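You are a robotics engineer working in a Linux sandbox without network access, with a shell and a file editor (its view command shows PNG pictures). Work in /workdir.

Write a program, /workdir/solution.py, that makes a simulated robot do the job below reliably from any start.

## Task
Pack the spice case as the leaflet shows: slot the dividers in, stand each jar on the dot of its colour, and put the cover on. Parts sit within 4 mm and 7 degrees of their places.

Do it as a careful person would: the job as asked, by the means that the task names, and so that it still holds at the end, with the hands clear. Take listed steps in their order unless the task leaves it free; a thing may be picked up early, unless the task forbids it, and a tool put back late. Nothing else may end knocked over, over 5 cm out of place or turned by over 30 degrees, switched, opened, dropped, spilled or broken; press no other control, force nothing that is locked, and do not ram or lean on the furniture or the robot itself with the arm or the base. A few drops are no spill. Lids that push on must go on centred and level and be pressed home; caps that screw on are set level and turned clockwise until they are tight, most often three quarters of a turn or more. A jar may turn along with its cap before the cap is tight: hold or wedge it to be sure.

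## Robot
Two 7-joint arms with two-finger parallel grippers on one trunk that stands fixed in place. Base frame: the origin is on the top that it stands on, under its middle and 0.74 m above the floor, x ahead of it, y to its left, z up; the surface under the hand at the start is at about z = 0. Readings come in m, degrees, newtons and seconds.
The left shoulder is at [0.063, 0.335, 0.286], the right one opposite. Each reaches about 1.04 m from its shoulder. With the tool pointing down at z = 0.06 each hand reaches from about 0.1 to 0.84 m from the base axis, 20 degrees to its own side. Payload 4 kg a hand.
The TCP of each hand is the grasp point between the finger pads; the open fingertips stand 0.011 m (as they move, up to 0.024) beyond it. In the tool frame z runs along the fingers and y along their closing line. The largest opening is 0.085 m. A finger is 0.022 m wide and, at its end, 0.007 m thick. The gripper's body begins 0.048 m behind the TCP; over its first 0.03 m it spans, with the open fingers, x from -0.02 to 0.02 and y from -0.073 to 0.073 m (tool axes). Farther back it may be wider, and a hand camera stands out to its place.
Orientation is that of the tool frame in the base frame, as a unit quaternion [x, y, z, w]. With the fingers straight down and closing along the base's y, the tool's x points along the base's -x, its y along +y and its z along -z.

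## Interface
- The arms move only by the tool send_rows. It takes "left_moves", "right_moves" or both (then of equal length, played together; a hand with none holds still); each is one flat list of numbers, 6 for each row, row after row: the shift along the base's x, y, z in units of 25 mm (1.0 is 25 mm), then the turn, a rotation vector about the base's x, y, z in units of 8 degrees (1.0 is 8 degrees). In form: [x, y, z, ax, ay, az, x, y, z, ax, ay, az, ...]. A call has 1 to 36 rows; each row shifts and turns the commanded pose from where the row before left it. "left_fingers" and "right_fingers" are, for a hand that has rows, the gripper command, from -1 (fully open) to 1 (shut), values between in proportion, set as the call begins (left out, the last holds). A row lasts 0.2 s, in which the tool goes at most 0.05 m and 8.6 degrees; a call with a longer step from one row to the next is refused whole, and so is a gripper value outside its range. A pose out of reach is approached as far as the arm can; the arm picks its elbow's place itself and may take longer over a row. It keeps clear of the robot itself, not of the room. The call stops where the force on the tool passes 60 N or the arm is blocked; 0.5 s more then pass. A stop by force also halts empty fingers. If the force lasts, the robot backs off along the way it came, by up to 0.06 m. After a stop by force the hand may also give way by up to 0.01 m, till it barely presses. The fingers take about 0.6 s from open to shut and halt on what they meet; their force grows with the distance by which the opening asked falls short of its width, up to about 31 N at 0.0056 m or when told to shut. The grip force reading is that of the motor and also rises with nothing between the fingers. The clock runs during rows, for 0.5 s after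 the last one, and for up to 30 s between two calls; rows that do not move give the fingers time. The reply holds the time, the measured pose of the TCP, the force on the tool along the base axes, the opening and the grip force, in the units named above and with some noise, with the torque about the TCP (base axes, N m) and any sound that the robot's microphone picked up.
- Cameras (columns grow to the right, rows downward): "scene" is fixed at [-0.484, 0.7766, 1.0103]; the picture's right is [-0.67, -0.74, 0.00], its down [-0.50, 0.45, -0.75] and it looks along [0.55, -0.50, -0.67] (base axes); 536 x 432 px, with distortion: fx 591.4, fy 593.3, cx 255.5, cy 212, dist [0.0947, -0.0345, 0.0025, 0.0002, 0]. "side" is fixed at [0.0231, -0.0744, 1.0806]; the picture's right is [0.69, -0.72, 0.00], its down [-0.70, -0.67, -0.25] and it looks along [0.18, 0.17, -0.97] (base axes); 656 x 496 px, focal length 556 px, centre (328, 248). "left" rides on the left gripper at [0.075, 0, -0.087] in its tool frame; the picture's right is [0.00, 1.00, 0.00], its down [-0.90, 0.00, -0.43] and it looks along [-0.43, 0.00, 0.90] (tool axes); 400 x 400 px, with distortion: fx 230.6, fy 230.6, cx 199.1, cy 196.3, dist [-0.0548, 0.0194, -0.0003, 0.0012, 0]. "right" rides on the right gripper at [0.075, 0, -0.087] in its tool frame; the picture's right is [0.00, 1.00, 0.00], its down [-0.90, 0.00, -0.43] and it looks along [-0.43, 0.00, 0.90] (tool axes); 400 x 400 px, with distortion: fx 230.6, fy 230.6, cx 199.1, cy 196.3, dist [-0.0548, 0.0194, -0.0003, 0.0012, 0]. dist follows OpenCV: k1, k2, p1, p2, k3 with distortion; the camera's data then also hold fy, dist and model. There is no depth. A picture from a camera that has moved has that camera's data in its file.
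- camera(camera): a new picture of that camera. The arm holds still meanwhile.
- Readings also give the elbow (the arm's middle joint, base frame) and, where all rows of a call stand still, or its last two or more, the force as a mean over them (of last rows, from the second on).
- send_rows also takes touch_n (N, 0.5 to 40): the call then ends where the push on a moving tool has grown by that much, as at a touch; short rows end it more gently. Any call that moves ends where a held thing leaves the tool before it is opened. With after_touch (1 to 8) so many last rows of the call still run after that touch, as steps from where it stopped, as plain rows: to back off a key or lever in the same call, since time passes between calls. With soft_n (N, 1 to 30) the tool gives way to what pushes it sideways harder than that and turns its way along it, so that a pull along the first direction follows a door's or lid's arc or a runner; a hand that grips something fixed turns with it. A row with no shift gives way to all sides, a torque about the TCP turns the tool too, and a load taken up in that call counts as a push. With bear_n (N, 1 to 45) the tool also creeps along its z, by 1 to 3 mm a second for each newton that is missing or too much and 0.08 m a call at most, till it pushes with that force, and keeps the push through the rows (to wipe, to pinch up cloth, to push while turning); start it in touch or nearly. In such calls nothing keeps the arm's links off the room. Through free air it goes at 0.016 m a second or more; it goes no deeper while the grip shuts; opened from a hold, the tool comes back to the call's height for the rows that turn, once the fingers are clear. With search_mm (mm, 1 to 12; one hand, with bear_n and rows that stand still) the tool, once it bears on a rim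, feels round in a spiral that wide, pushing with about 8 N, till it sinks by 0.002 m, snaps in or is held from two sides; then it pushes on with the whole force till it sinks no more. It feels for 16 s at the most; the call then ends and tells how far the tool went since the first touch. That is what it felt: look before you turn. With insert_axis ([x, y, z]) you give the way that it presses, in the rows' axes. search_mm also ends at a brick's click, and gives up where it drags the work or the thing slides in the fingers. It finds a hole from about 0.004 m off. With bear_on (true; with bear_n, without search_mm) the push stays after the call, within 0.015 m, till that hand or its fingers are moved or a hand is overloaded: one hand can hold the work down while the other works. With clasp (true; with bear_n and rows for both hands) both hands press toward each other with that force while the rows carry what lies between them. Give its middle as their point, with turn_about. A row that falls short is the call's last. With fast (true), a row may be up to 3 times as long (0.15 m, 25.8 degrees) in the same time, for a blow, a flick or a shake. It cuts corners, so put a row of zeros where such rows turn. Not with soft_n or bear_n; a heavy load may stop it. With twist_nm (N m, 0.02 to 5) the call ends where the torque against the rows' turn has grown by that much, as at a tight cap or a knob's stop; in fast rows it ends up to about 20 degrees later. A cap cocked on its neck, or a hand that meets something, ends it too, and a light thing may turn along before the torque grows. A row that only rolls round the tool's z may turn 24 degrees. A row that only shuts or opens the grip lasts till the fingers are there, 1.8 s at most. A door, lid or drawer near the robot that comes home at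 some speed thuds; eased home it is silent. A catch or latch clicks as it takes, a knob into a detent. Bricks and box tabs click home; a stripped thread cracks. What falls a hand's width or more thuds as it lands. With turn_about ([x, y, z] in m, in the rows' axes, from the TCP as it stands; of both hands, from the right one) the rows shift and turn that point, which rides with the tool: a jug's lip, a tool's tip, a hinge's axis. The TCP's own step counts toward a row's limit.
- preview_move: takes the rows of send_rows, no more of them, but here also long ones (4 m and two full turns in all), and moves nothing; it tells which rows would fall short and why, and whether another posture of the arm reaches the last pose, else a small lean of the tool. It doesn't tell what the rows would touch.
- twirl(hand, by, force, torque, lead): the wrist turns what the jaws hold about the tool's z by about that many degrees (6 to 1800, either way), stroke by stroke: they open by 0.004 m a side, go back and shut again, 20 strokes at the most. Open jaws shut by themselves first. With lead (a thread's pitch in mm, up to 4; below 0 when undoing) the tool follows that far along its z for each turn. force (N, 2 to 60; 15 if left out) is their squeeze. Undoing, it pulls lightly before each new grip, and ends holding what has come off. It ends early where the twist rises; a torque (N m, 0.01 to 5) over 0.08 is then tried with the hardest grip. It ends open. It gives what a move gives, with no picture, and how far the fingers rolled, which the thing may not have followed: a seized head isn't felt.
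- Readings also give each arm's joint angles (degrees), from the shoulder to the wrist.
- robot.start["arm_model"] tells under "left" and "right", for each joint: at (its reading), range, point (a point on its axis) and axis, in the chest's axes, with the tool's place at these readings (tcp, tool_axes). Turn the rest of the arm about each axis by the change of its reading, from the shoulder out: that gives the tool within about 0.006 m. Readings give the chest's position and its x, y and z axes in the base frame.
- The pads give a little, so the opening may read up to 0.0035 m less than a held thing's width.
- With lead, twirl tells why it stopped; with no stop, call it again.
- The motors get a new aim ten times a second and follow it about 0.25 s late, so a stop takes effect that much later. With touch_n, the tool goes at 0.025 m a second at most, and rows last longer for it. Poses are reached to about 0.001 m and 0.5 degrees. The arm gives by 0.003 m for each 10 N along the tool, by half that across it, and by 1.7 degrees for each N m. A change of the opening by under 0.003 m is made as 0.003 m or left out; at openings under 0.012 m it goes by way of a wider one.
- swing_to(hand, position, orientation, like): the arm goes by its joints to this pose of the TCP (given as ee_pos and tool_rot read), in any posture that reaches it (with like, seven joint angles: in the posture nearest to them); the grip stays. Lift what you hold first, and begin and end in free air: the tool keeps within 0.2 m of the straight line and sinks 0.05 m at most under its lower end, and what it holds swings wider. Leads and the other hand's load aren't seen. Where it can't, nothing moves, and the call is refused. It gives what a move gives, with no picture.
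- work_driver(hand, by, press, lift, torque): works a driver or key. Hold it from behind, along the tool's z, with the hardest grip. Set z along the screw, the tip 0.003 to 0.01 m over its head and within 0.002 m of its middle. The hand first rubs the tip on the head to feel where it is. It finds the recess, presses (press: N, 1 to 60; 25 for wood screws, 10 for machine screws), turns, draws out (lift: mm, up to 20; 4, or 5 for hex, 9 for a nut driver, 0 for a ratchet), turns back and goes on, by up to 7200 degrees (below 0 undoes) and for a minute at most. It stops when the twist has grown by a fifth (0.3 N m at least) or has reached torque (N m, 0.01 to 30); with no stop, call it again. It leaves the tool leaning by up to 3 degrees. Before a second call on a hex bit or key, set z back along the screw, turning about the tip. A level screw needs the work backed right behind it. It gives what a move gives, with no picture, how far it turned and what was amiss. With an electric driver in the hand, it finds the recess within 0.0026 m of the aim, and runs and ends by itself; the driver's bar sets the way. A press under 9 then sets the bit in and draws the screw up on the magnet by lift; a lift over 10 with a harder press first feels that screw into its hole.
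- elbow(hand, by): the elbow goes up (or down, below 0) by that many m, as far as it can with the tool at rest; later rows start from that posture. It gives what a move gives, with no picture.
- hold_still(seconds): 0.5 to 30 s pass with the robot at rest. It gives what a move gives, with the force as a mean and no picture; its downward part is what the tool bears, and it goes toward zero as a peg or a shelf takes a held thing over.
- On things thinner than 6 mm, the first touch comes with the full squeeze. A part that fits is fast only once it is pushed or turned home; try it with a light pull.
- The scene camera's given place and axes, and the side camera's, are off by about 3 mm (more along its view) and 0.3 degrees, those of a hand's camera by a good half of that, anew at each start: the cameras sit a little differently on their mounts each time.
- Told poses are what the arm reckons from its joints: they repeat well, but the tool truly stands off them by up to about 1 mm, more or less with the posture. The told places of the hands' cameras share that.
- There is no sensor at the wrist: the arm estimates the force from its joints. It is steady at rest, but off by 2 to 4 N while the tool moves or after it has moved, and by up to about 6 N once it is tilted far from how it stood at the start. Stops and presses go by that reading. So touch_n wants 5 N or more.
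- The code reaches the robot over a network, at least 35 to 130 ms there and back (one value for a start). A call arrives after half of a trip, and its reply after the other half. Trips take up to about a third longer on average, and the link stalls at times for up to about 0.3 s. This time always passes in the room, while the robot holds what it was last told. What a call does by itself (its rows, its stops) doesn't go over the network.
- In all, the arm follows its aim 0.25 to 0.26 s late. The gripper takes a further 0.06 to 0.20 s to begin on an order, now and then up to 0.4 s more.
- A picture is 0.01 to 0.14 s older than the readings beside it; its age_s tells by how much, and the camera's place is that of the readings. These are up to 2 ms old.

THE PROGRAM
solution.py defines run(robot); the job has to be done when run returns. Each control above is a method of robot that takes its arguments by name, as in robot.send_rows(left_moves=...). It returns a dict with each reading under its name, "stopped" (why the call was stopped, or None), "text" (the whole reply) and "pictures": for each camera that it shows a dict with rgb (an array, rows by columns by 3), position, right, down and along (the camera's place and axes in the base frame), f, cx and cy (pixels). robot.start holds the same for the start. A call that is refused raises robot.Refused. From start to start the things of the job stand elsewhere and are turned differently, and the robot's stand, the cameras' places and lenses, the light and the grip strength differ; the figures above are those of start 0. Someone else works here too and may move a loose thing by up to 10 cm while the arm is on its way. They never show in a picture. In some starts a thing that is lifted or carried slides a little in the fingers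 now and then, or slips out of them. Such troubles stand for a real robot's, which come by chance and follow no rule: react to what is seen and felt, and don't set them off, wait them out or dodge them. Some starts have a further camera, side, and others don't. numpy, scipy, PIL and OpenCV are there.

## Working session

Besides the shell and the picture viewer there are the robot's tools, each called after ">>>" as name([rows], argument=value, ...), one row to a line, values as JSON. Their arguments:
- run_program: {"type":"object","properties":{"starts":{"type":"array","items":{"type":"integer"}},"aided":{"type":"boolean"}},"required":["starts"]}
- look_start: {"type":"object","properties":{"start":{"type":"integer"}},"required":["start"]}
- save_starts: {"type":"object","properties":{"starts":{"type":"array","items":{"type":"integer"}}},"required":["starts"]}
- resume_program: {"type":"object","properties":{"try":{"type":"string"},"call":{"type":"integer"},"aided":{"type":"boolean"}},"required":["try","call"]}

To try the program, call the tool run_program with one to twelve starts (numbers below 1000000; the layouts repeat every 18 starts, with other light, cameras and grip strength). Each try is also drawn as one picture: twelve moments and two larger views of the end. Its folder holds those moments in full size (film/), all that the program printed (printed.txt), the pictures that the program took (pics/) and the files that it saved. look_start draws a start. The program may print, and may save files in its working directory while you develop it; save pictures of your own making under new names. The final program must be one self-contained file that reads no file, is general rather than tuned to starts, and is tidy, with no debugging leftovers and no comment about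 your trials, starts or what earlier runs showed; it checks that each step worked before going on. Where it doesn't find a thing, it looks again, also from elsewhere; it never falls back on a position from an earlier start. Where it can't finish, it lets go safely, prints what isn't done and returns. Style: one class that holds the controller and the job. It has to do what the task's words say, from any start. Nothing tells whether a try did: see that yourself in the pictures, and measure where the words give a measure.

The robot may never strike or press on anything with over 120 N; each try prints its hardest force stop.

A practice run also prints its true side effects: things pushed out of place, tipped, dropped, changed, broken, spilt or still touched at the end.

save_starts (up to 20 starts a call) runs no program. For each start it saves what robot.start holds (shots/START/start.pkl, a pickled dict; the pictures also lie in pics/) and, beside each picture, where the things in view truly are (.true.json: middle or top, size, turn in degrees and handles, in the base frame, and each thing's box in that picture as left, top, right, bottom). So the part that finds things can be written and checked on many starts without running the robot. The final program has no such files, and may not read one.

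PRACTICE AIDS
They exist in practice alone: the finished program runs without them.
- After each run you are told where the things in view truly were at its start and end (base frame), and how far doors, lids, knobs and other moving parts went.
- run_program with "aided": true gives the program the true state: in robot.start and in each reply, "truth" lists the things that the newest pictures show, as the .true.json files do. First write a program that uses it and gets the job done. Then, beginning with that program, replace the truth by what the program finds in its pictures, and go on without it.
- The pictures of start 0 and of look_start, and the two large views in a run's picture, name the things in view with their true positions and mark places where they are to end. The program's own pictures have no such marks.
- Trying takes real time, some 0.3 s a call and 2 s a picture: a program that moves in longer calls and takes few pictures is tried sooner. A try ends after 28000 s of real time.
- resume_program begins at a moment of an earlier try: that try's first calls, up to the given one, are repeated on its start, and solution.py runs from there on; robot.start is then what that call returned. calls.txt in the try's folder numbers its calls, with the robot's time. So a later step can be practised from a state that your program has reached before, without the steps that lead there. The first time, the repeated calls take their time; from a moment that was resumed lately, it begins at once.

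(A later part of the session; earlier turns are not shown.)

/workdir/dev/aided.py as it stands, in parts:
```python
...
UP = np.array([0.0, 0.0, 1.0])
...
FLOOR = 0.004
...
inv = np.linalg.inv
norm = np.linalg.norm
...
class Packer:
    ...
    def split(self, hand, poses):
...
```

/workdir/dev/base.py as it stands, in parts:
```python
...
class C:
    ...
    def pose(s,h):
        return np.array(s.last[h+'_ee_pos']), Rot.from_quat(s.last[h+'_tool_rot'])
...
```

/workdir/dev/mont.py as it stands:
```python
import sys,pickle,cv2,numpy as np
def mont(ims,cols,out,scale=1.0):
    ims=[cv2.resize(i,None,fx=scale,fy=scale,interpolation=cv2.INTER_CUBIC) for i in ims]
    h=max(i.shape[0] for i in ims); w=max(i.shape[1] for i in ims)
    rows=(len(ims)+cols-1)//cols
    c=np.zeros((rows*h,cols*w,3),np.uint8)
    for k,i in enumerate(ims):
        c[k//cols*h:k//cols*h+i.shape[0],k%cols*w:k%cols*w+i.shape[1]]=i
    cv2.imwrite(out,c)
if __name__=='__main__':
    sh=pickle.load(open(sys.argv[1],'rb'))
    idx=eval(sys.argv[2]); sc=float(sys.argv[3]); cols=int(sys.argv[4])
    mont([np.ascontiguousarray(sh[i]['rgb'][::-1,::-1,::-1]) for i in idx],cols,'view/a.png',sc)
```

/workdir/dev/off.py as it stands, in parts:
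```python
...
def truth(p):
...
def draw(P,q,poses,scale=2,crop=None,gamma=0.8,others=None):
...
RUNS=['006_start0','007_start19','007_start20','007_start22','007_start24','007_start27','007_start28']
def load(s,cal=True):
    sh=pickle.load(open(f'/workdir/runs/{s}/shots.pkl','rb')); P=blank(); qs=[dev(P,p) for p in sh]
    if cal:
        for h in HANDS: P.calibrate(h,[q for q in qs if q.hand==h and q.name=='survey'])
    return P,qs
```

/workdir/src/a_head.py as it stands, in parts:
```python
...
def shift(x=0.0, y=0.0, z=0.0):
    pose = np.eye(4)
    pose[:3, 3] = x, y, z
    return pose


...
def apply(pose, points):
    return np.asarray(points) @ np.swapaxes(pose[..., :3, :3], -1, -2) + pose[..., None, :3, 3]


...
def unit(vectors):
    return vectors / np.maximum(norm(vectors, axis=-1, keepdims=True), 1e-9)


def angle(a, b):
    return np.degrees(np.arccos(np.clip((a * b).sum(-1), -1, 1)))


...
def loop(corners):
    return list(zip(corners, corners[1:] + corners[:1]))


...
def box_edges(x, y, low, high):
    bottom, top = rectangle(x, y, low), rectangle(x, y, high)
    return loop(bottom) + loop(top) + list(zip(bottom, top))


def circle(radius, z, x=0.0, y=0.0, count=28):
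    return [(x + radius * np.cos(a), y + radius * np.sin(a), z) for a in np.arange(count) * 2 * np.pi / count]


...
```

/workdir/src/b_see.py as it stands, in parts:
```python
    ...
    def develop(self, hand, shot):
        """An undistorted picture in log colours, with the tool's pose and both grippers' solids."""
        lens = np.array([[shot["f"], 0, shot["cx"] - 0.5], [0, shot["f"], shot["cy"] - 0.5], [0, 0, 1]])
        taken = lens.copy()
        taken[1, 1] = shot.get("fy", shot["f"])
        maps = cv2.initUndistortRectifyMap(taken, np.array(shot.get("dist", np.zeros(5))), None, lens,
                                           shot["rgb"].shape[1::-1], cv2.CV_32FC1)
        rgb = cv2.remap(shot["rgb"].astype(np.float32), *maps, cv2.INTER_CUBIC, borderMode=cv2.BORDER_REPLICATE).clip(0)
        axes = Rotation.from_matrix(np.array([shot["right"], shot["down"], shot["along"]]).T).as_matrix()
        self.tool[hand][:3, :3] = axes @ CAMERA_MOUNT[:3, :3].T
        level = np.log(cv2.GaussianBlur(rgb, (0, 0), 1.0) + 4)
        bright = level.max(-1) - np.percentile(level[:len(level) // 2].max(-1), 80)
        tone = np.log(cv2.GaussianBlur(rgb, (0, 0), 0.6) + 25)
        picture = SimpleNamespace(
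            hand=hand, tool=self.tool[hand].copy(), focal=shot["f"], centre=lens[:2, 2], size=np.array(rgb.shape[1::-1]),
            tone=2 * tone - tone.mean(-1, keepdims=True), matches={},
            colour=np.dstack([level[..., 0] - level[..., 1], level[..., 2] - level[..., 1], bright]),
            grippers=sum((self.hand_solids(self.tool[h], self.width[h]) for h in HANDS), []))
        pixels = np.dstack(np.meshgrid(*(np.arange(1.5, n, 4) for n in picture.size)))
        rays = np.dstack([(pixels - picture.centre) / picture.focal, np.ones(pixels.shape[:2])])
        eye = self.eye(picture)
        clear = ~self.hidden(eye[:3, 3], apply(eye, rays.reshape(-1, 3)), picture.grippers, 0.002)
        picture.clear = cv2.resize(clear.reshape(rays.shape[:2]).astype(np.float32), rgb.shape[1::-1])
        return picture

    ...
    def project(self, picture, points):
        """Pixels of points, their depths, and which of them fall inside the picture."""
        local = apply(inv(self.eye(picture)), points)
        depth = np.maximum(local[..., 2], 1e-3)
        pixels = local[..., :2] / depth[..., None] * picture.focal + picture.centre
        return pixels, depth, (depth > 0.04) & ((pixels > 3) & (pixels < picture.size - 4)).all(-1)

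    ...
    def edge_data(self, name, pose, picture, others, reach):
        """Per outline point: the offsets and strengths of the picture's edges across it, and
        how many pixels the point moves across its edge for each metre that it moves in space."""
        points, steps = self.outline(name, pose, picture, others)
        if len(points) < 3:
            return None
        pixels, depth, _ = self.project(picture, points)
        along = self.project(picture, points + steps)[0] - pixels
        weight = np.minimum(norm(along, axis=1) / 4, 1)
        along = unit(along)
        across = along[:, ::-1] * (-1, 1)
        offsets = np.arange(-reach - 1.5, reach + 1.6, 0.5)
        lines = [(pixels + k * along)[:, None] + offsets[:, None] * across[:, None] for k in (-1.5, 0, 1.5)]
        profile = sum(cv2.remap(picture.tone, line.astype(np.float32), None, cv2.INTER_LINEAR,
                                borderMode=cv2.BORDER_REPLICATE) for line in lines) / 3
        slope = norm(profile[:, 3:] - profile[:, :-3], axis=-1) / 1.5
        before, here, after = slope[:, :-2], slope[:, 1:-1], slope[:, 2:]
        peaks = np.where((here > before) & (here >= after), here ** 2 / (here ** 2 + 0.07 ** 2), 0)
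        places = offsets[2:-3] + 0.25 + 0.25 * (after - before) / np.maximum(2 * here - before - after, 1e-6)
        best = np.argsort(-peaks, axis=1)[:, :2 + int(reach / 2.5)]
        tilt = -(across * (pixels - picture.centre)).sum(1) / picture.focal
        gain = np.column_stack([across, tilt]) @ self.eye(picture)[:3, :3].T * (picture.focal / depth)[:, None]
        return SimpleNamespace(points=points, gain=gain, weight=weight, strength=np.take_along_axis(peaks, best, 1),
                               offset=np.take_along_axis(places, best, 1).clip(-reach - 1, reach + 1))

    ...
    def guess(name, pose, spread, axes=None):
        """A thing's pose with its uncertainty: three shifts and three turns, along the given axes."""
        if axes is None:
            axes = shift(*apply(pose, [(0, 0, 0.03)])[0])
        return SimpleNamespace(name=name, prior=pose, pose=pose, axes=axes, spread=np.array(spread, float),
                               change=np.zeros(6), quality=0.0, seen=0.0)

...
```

View /workdir/view/a.png

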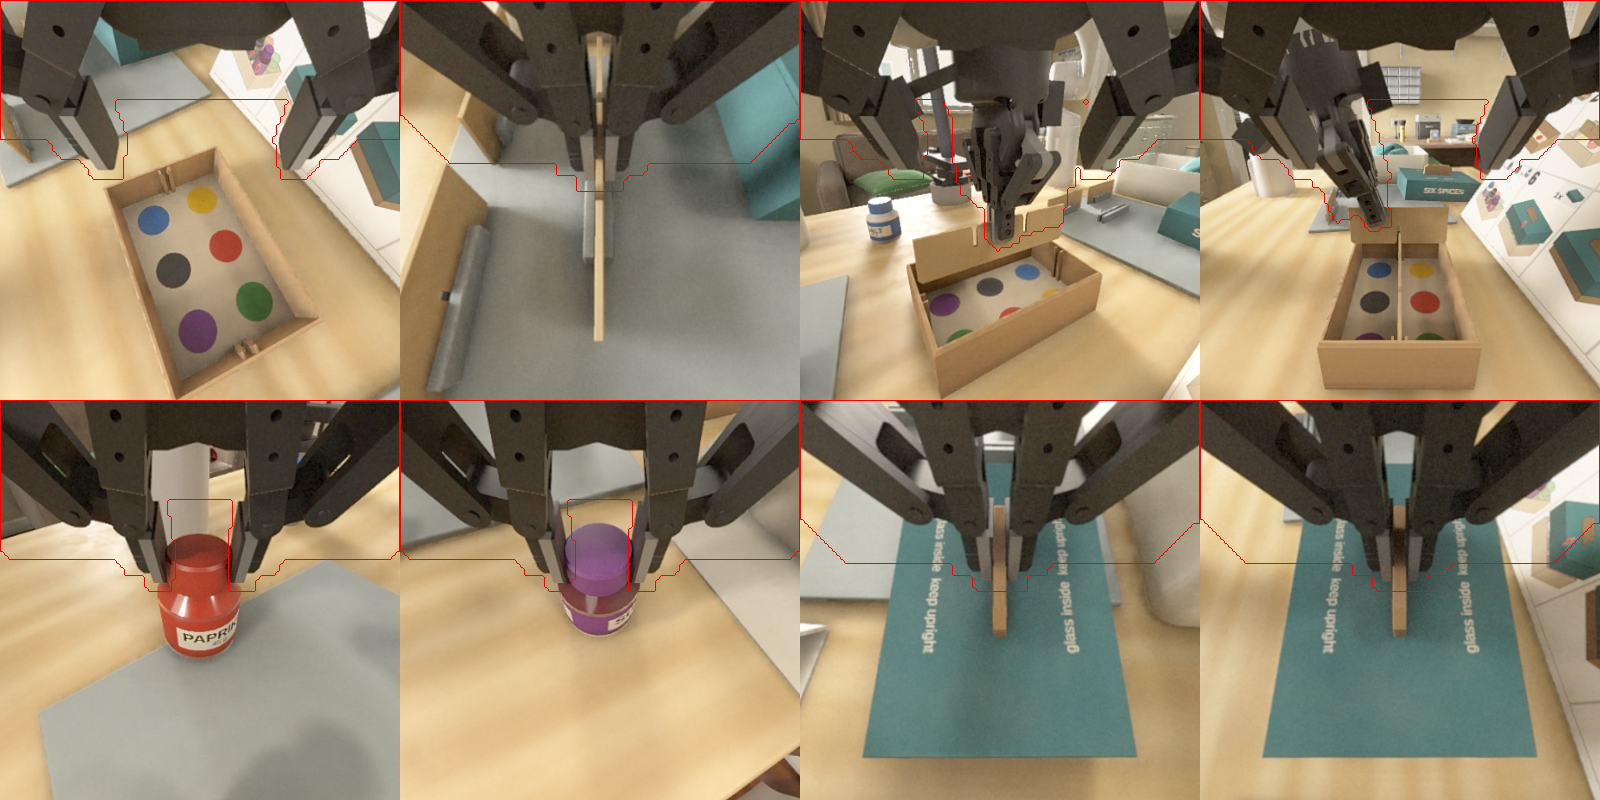

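```bash
cd /workdir/dev && cat > t7.py <<'E'
from off import *
c=[]
for s in RUNS:
    P,qs=load(s)
    for q in qs:
        if q.name.split()[0] not in('pre','peek','after','calib','observe'): continue
        T,tl=truth(q.raw)
        for n in CELLS:
            if n in T and tl[n]==0 and T[n][2,3]<0.012 and abs(T[n][2,3]-0.004)>0.002:
                d=apply(T[n],[(0,0,.035)])[0]-P.eye(q)[:3,3]; el=angle(unit(d),-UP)
                px,_,ok=P.project(q,apply(T[n],circle(.03,0,count=8)+circle(.03,.075,count=8)))
                if ok.all() and q.clear[px[:,1].astype(int),px[:,0].astype(int)].min()>.5 and el>45: c.append((norm(d)/np.sin(np.radians(el)),n,P,q,T,el))
c.sort(key=lambda x:x[0]); ims=[]; used=[]
for d,n,P,q,T,el in c:
    if used.count(n)>=2: continue
    used.append(n)
    g=P.fit([P.guess(n,T[n],(.002,.002,0,0,0,0))],[q],{})[0]
    ctr=apply(g.pose,[(0,0,.035)])[0]; r=0.05/norm(ctr-P.eye(q)[:3,3])*230*1.15
    im=draw(P,q,{n:g.pose},int(400/r)/2,(ctr,int(r)),0.8); ims.append(im); print(n,round(d,3),round(el),g.quality)
    if len(ims)==12: break
mont(ims,4,'/workdir/view/a.png')
E
python3 t7.py
```

```text
mint 0.412 63 0.625899759395047
salt 0.448 52 0.6524765215552922
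turmeric 0.448 66 0.5556974805168945
pepper 0.451 66 0.5791850697833689
salt 0.48 68 0.588974415813773
sumac 0.484 68 0.5454466219689899
paprika 0.512 70 0.5071919964972583
```

View /workdir/view/a.png

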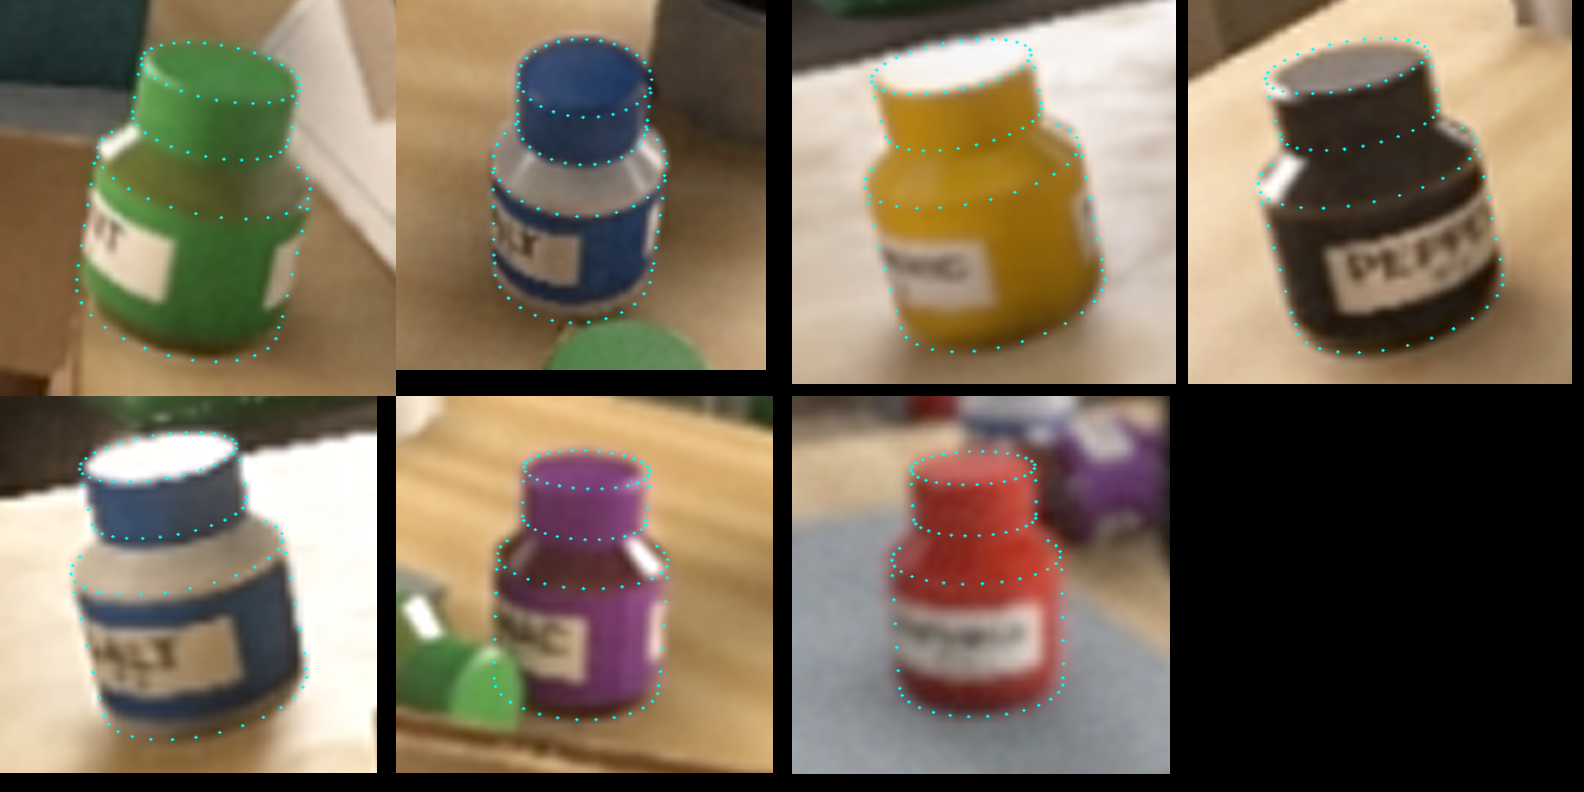

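```bash
cd /workdir/dev && cat > t8.py <<'E'
from off import *
import collections
H=collections.defaultdict(lambda: np.zeros(81)); N=collections.Counter(); ims=[]
def acc(key,P,n,pose,q,edges,sides,dirfun,sel=None):
    full=P.shapes[n]; P.shapes[n]=SimpleNamespace(solids=full.solids,edges=np.array(edges),sides=sides,marks=[])
    d=P.edge_data(n,pose,q,{},8); P.shapes[n]=full
    if not d: return
    loc=apply(inv(pose),d.points); dr=dirfun(loc)@pose[:3,:3].T; g=(d.gain*dr).sum(1)
    m=np.abs(g)>0.45*norm(d.gain,axis=1)
    if sel is not None: m&=sel(loc,apply(inv(pose),[P.eye(q)[:3,3]])[0])
    x=d.offset[m]/g[m,None]*1000; w=d.strength[m]
    H[key]+=(w[...,None]*np.exp(-0.5*((np.arange(-40,41)/10-x[...,None])/0.2)**2)).sum((0,1)); N[key]+=m.sum()
rad=lambda l: unit(l*[1,1,0]); up=lambda l: np.tile(UP,(len(l),1))
front=lambda l,e:(rad(l)@unit(e*[1,1,0]))>0.5; back=lambda l,e:(rad(l)@unit(e*[1,1,0]))<-0.5; side=lambda l,e:np.abs(rad(l)@unit(e*[1,1,0]))<0.5
for s in RUNS:
    P,qs=load(s)
    for q in qs:
        T,tl=truth(q.raw); w=q.name.split()
        if w[0] in('pre','grip') and w[1] in CELLS and tl.get(w[1])==0:
            n=w[1]; T0=T[n].copy(); T0[2,3]=0.009*round(T0[2,3]/0.009)
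            g=P.fit([P.guess(n,T0,(.001,.001,0,0,0,0))],[q],{})[0]; k=w[0]+' '
            for nm,sel,df in(('front',front,rad),('back',back,rad),('side',side,rad)): acc(k+'captop r '+nm,P,n,g.pose,q,loop(circle(.018,.07)),[],df,sel)
            acc(k+'capbot z',P,n,g.pose,q,loop(circle(.018,.055)),[],up,front)
            acc(k+'bodytop z',P,n,g.pose,q,loop(circle(.025,.043)),[],up,front)
            acc(k+'bodytop r side',P,n,g.pose,q,loop(circle(.025,.043)),[],rad,side)
            acc(k+'bottom z',P,n,g.pose,q,loop(circle(.025,.003)),[],up,front)
            acc(k+'body r',P,n,g.pose,q,[((0,0,.01),(0,0,.011))],[(.025,.006,.04)],rad)
        if w[0] in('pre','grip') and w[1]=='cover' and tl.get('cover')==0 or q.name=='survey' and tl.get('cover')==0:
            n='cover'; T0=T[n].copy(); T0[2,3]=0.009
            g=P.fit([P.guess(n,T0,(.001,.001,0,0,0,1))],[q],{})[0]; e=box_edges(.092,.0635,0,.05); k='cover '+('far ' if q.name=='survey' else '')
            sx=lambda l:np.sign(l)*[1,0,0]; sy=lambda l:np.sign(l)*[0,1,0]
            acc(k+'top long y',P,n,g.pose,q,e[4:8:2],[],sy); acc(k+'top short x',P,n,g.pose,q,e[5:8:2],[],sx)
            acc(k+'top z',P,n,g.pose,q,e[4:8],[],up); acc(k+'bottom z',P,n,g.pose,q,e[:4],[],up); acc(k+'vert y',P,n,g.pose,q,e[8:],[],sy)
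            acc(k+'handle y',P,n,g.pose,q,box_edges(.025,.003,.05,.075)[4:8:2],[],sy); acc(k+'handle z',P,n,g.pose,q,box_edges(.025,.003,.05,.075)[4:8:2],[],up)
            acc(k+'handle x',P,n,g.pose,q,box_edges(.035,.003,.05,.068)[1:4:2],[],sx)
        if w[0] in('calib','observe','after') and 'case' in T and 'cover' not in q.name:
            n='case'; g=P.fit([P.guess(n,T[n]@shift(z=-T[n][2,3]),(.001,.001,0,0,0,1))],[q],{})[0]; k='case '
            sx=lambda l:np.sign(l)*[1,0,0]; sy=lambda l:np.sign(l)*[0,1,0]
            for nm,e in(('outer',box_edges(.0875,.059,0,RIM)),('inner',box_edges(.084,.0555,FLOOR,RIM))):
                acc(k+nm+' top y',P,n,g.pose,q,e[4:8:2],[],sy); acc(k+nm+' top x',P,n,g.pose,q,e[5:8:2],[],sx); acc(k+nm+' top z',P,n,g.pose,q,e[4:8],[],up)
                acc(k+nm+' bot y',P,n,g.pose,q,e[:4:2],[],sy); acc(k+nm+' bot z',P,n,g.pose,q,e[:4],[],up); acc(k+nm+' vert y',P,n,g.pose,q,e[8:],[],sy)
for k,h in H.items():
    h=h/max(N[k],1); pk=[i for i in range(1,80) if h[i]>h[i-1] and h[i]>=h[i+1] and h[i]>0.3*h.max()]
    print('%-24s n %4d'%(k,N[k]),[((i-40)/10,round(float(h[i]),2)) for i in pk])
E
python3 t8.py
```

```text
cover far top long y     n  559 [(-0.1, 0.24)]
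cover far top short x    n  368 [(-1.5, 0.12), (-0.3, 0.28)]
cover far top z          n  172 [(-2.8, 0.09), (-2.4, 0.09), (-0.5, 0.23)]
cover far handle y       n  144 [(0.7, 0.26)]
cover far handle z       n   10 [(-0.1, 0.3), (3.8, 0.23)]
case outer top y         n 8306 [(-3.8, 0.42), (-1.4, 0.15)]
case outer top x         n 5532 [(-3.8, 0.44), (-1.5, 0.15)]
case outer top z         n 5218 [(-3.3, 0.09), (1.9, 0.03)]
case inner top y         n 8021 [(-0.3, 0.44), (2.1, 0.15)]
case inner top x         n 5254 [(-0.3, 0.47), (2.0, 0.15)]
case inner top z         n 4940 [(-0.5, 0.25)]
case inner bot y         n 6798 [(0.0, 0.42)]
case inner bot z         n 2726 [(-0.1, 0.2)]
case inner vert y        n 3017 [(-0.1, 0.27)]
case outer vert y        n  944 [(0.0, 0.45)]
cover far bottom z       n   95 [(-0.5, 0.09), (0.5, 0.25), (1.0, 0.22)]
cover far vert y         n  102 [(-1.3, 0.17), (-0.1, 0.25)]
case outer bot z         n  336 [(-0.1, 0.41)]
case outer bot y         n 1371 [(0.1, 0.42)]
pre captop r front       n  302 [(-2.5, 0.12), (-0.2, 0.32), (3.2, 0.1), (3.9, 0.13)]
pre captop r back        n  302 [(-0.5, 0.35)]
pre captop r side        n  292 [(-0.4, 0.32)]
pre capbot z             n   36 [(-0.4, 0.35)]
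pre bodytop z            n   38 [(-0.5, 0.36)]
pre bodytop r side       n  600 [(-0.2, 0.38)]
pre bottom z             n    4 [(0.9, 0.92)]
pre body r               n  512 [(-2.5, 0.13), (-0.2, 0.21)]
grip captop r front      n  540 [(-2.6, 0.31), (-0.2, 0.53)]
grip captop r back       n  526 [(-0.7, 0.44)]
grip captop r side       n  112 [(-1.9, 0.27), (-0.7, 0.36), (1.9, 0.24), (3.6, 0.2)]
grip capbot z            n  200 [(-0.3, 0.34)]
grip bodytop z           n  116 [(-0.1, 0.61), (3.6, 0.33)]
grip bodytop r side      n  186 [(-0.4, 0.38)]
grip bottom z            n   32 [(-2.7, 0.09), (-2.0, 0.14), (-1.2, 0.12), (-0.5, 0.07), (1.8, 0.17), (3.7, 0.2)]
grip body r              n  685 [(-3.2, 0.16), (-1.8, 0.22), (-0.1, 0.34)]
cover top long y         n  570 [(-2.7, 0.13), (-2.1, 0.17), (-1.2, 0.1), (-0.1, 0.32)]
cover top short x        n  377 [(0.0, 0.61)]
cover top z              n  368 [(-3.7, 0.12), (-0.1, 0.27)]
cover handle y           n  121 [(-1.0, 0.09), (-0.1, 0.24), (0.5, 0.21), (1.5, 0.23), (3.9, 0.07)]
cover handle z           n    0 []
cover vert y             n    0 []
```

```bash
cd /workdir && python3 - <<'E'
s=open('src/b_see.py').read()
s=s.replace("tone = np.log(cv2.GaussianBlur(rgb, (0, 0), 0.6) + 25)","tone = cv2.GaussianBlur(rgb, (0, 0), 0.6)")
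s=s.replace("tone=2 * tone - tone.mean(-1, keepdims=True), matches={},","tone=2.5 * tone - 1.5 * tone.mean(-1, keepdims=True), matches={},")
s=s.replace("""        peaks = np.where((here > before) & (here >= after), here ** 2 / (here ** 2 + 0.07 ** 2), 0)
""","""        faint = 0.06 * (profile[:, 2:-3].mean(-1) + 25)
        peaks = np.where((here > before) & (here >= after), here ** 2 / (here ** 2 + faint ** 2), 0)
""")
open('src/b_see.py','w').write(s)
E
cd dev; python3 t2.py | tail -2;  python3 t3.py | tail -1; python3 t8.py
```

```text
76 mean [ 0.13 -0.06 -0.41 -0.01 -0.01 -0.  ] sd [1.28 1.03 1.72 0.06 0.02 0.05] res [ 0.01 -0.    0.    0.    0.    0.  ] [np.float64(0.15), np.float64(0.05), np.float64(0.09), np.float64(0.04), np.float64(0.09), np.float64(0.06)] [0.86 0.9  0.91]
[ 10.02  42.35  42.47  48.89  43.76 -26.12]
[ 0.1  -0.08  0.33  0.07 -0.09  0.33 -0.03  0.01  0.  ] [0.24 0.26 0.27 0.12 0.11 0.29 0.1  0.11 0.1 ]
cover far top long y     n  560 [(-0.4, 0.33)]
cover far top short x    n  367 [(-0.4, 0.39)]
cover far top z          n  198 [(-0.9, 0.29)]
cover far handle y       n  144 [(0.3, 0.52)]
cover far handle z       n   10 [(0.7, 0.36), (3.1, 0.29)]
case outer top y         n 8303 [(-3.6, 0.47), (-1.3, 0.16)]
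case outer top x         n 5532 [(-3.6, 0.47), (-1.4, 0.16)]
case outer top z         n 5215 [(-3.1, 0.09)]
case inner top y         n 8016 [(-0.1, 0.49), (2.2, 0.16)]
case inner top x         n 5249 [(-0.1, 0.5), (2.1, 0.15)]
case inner top z         n 4935 [(-0.1, 0.28)]
case inner bot y         n 6795 [(0.1, 0.42)]
case inner bot z         n 2751 [(-0.1, 0.2)]
case inner vert y        n 2999 [(0.1, 0.26)]
case outer vert y        n  947 [(0.1, 0.45)]
cover far bottom z       n   95 [(0.6, 0.35)]
cover far vert y         n  103 [(-1.0, 0.2), (-0.1, 0.22)]
case outer bot z         n  335 [(-0.1, 0.39)]
case outer bot y         n 1369 [(0.1, 0.4)]
pre captop r front       n  302 [(-2.6, 0.11), (-1.6, 0.15), (-0.1, 0.27)]
pre captop r back        n  302 [(-0.3, 0.61)]
pre captop r side        n  292 [(-0.3, 0.45)]
pre capbot z             n   35 [(-0.7, 0.42)]
pre bodytop z            n   34 [(-0.3, 0.3), (3.0, 0.17)]
pre bodytop r side       n  602 [(0.0, 0.55)]
pre bottom z             n    0 []
pre body r               n  512 [(-0.3, 0.28)]
grip captop r front      n  539 [(-2.6, 0.34), (-0.2, 0.57)]
grip captop r back       n  525 [(-0.3, 0.59)]
grip captop r side       n  118 [(-2.0, 0.29), (-0.5, 0.47), (1.6, 0.19), (2.1, 0.18), (3.6, 0.2)]
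grip capbot z            n  200 [(-0.7, 0.45)]
grip bodytop z           n  116 [(-0.1, 0.66), (3.5, 0.46)]
grip bodytop r side      n  191 [(-0.4, 0.46)]
grip bottom z            n   32 [(-3.0, 0.1), (-2.3, 0.17), (-1.8, 0.18), (3.5, 0.22)]
grip body r              n  684 [(-3.1, 0.15), (-1.5, 0.21), (-0.2, 0.42)]
cover top long y         n  570 [(-2.2, 0.11), (-1.7, 0.1), (-0.8, 0.27), (-0.1, 0.28)]
cover top short x        n  377 [(0.0, 0.63)]
cover top z              n  368 [(-3.1, 0.14), (-0.1, 0.3)]
cover handle y           n  118 [(0.1, 0.61)]
cover handle z           n    0 []
cover vert y             n    0 []
```

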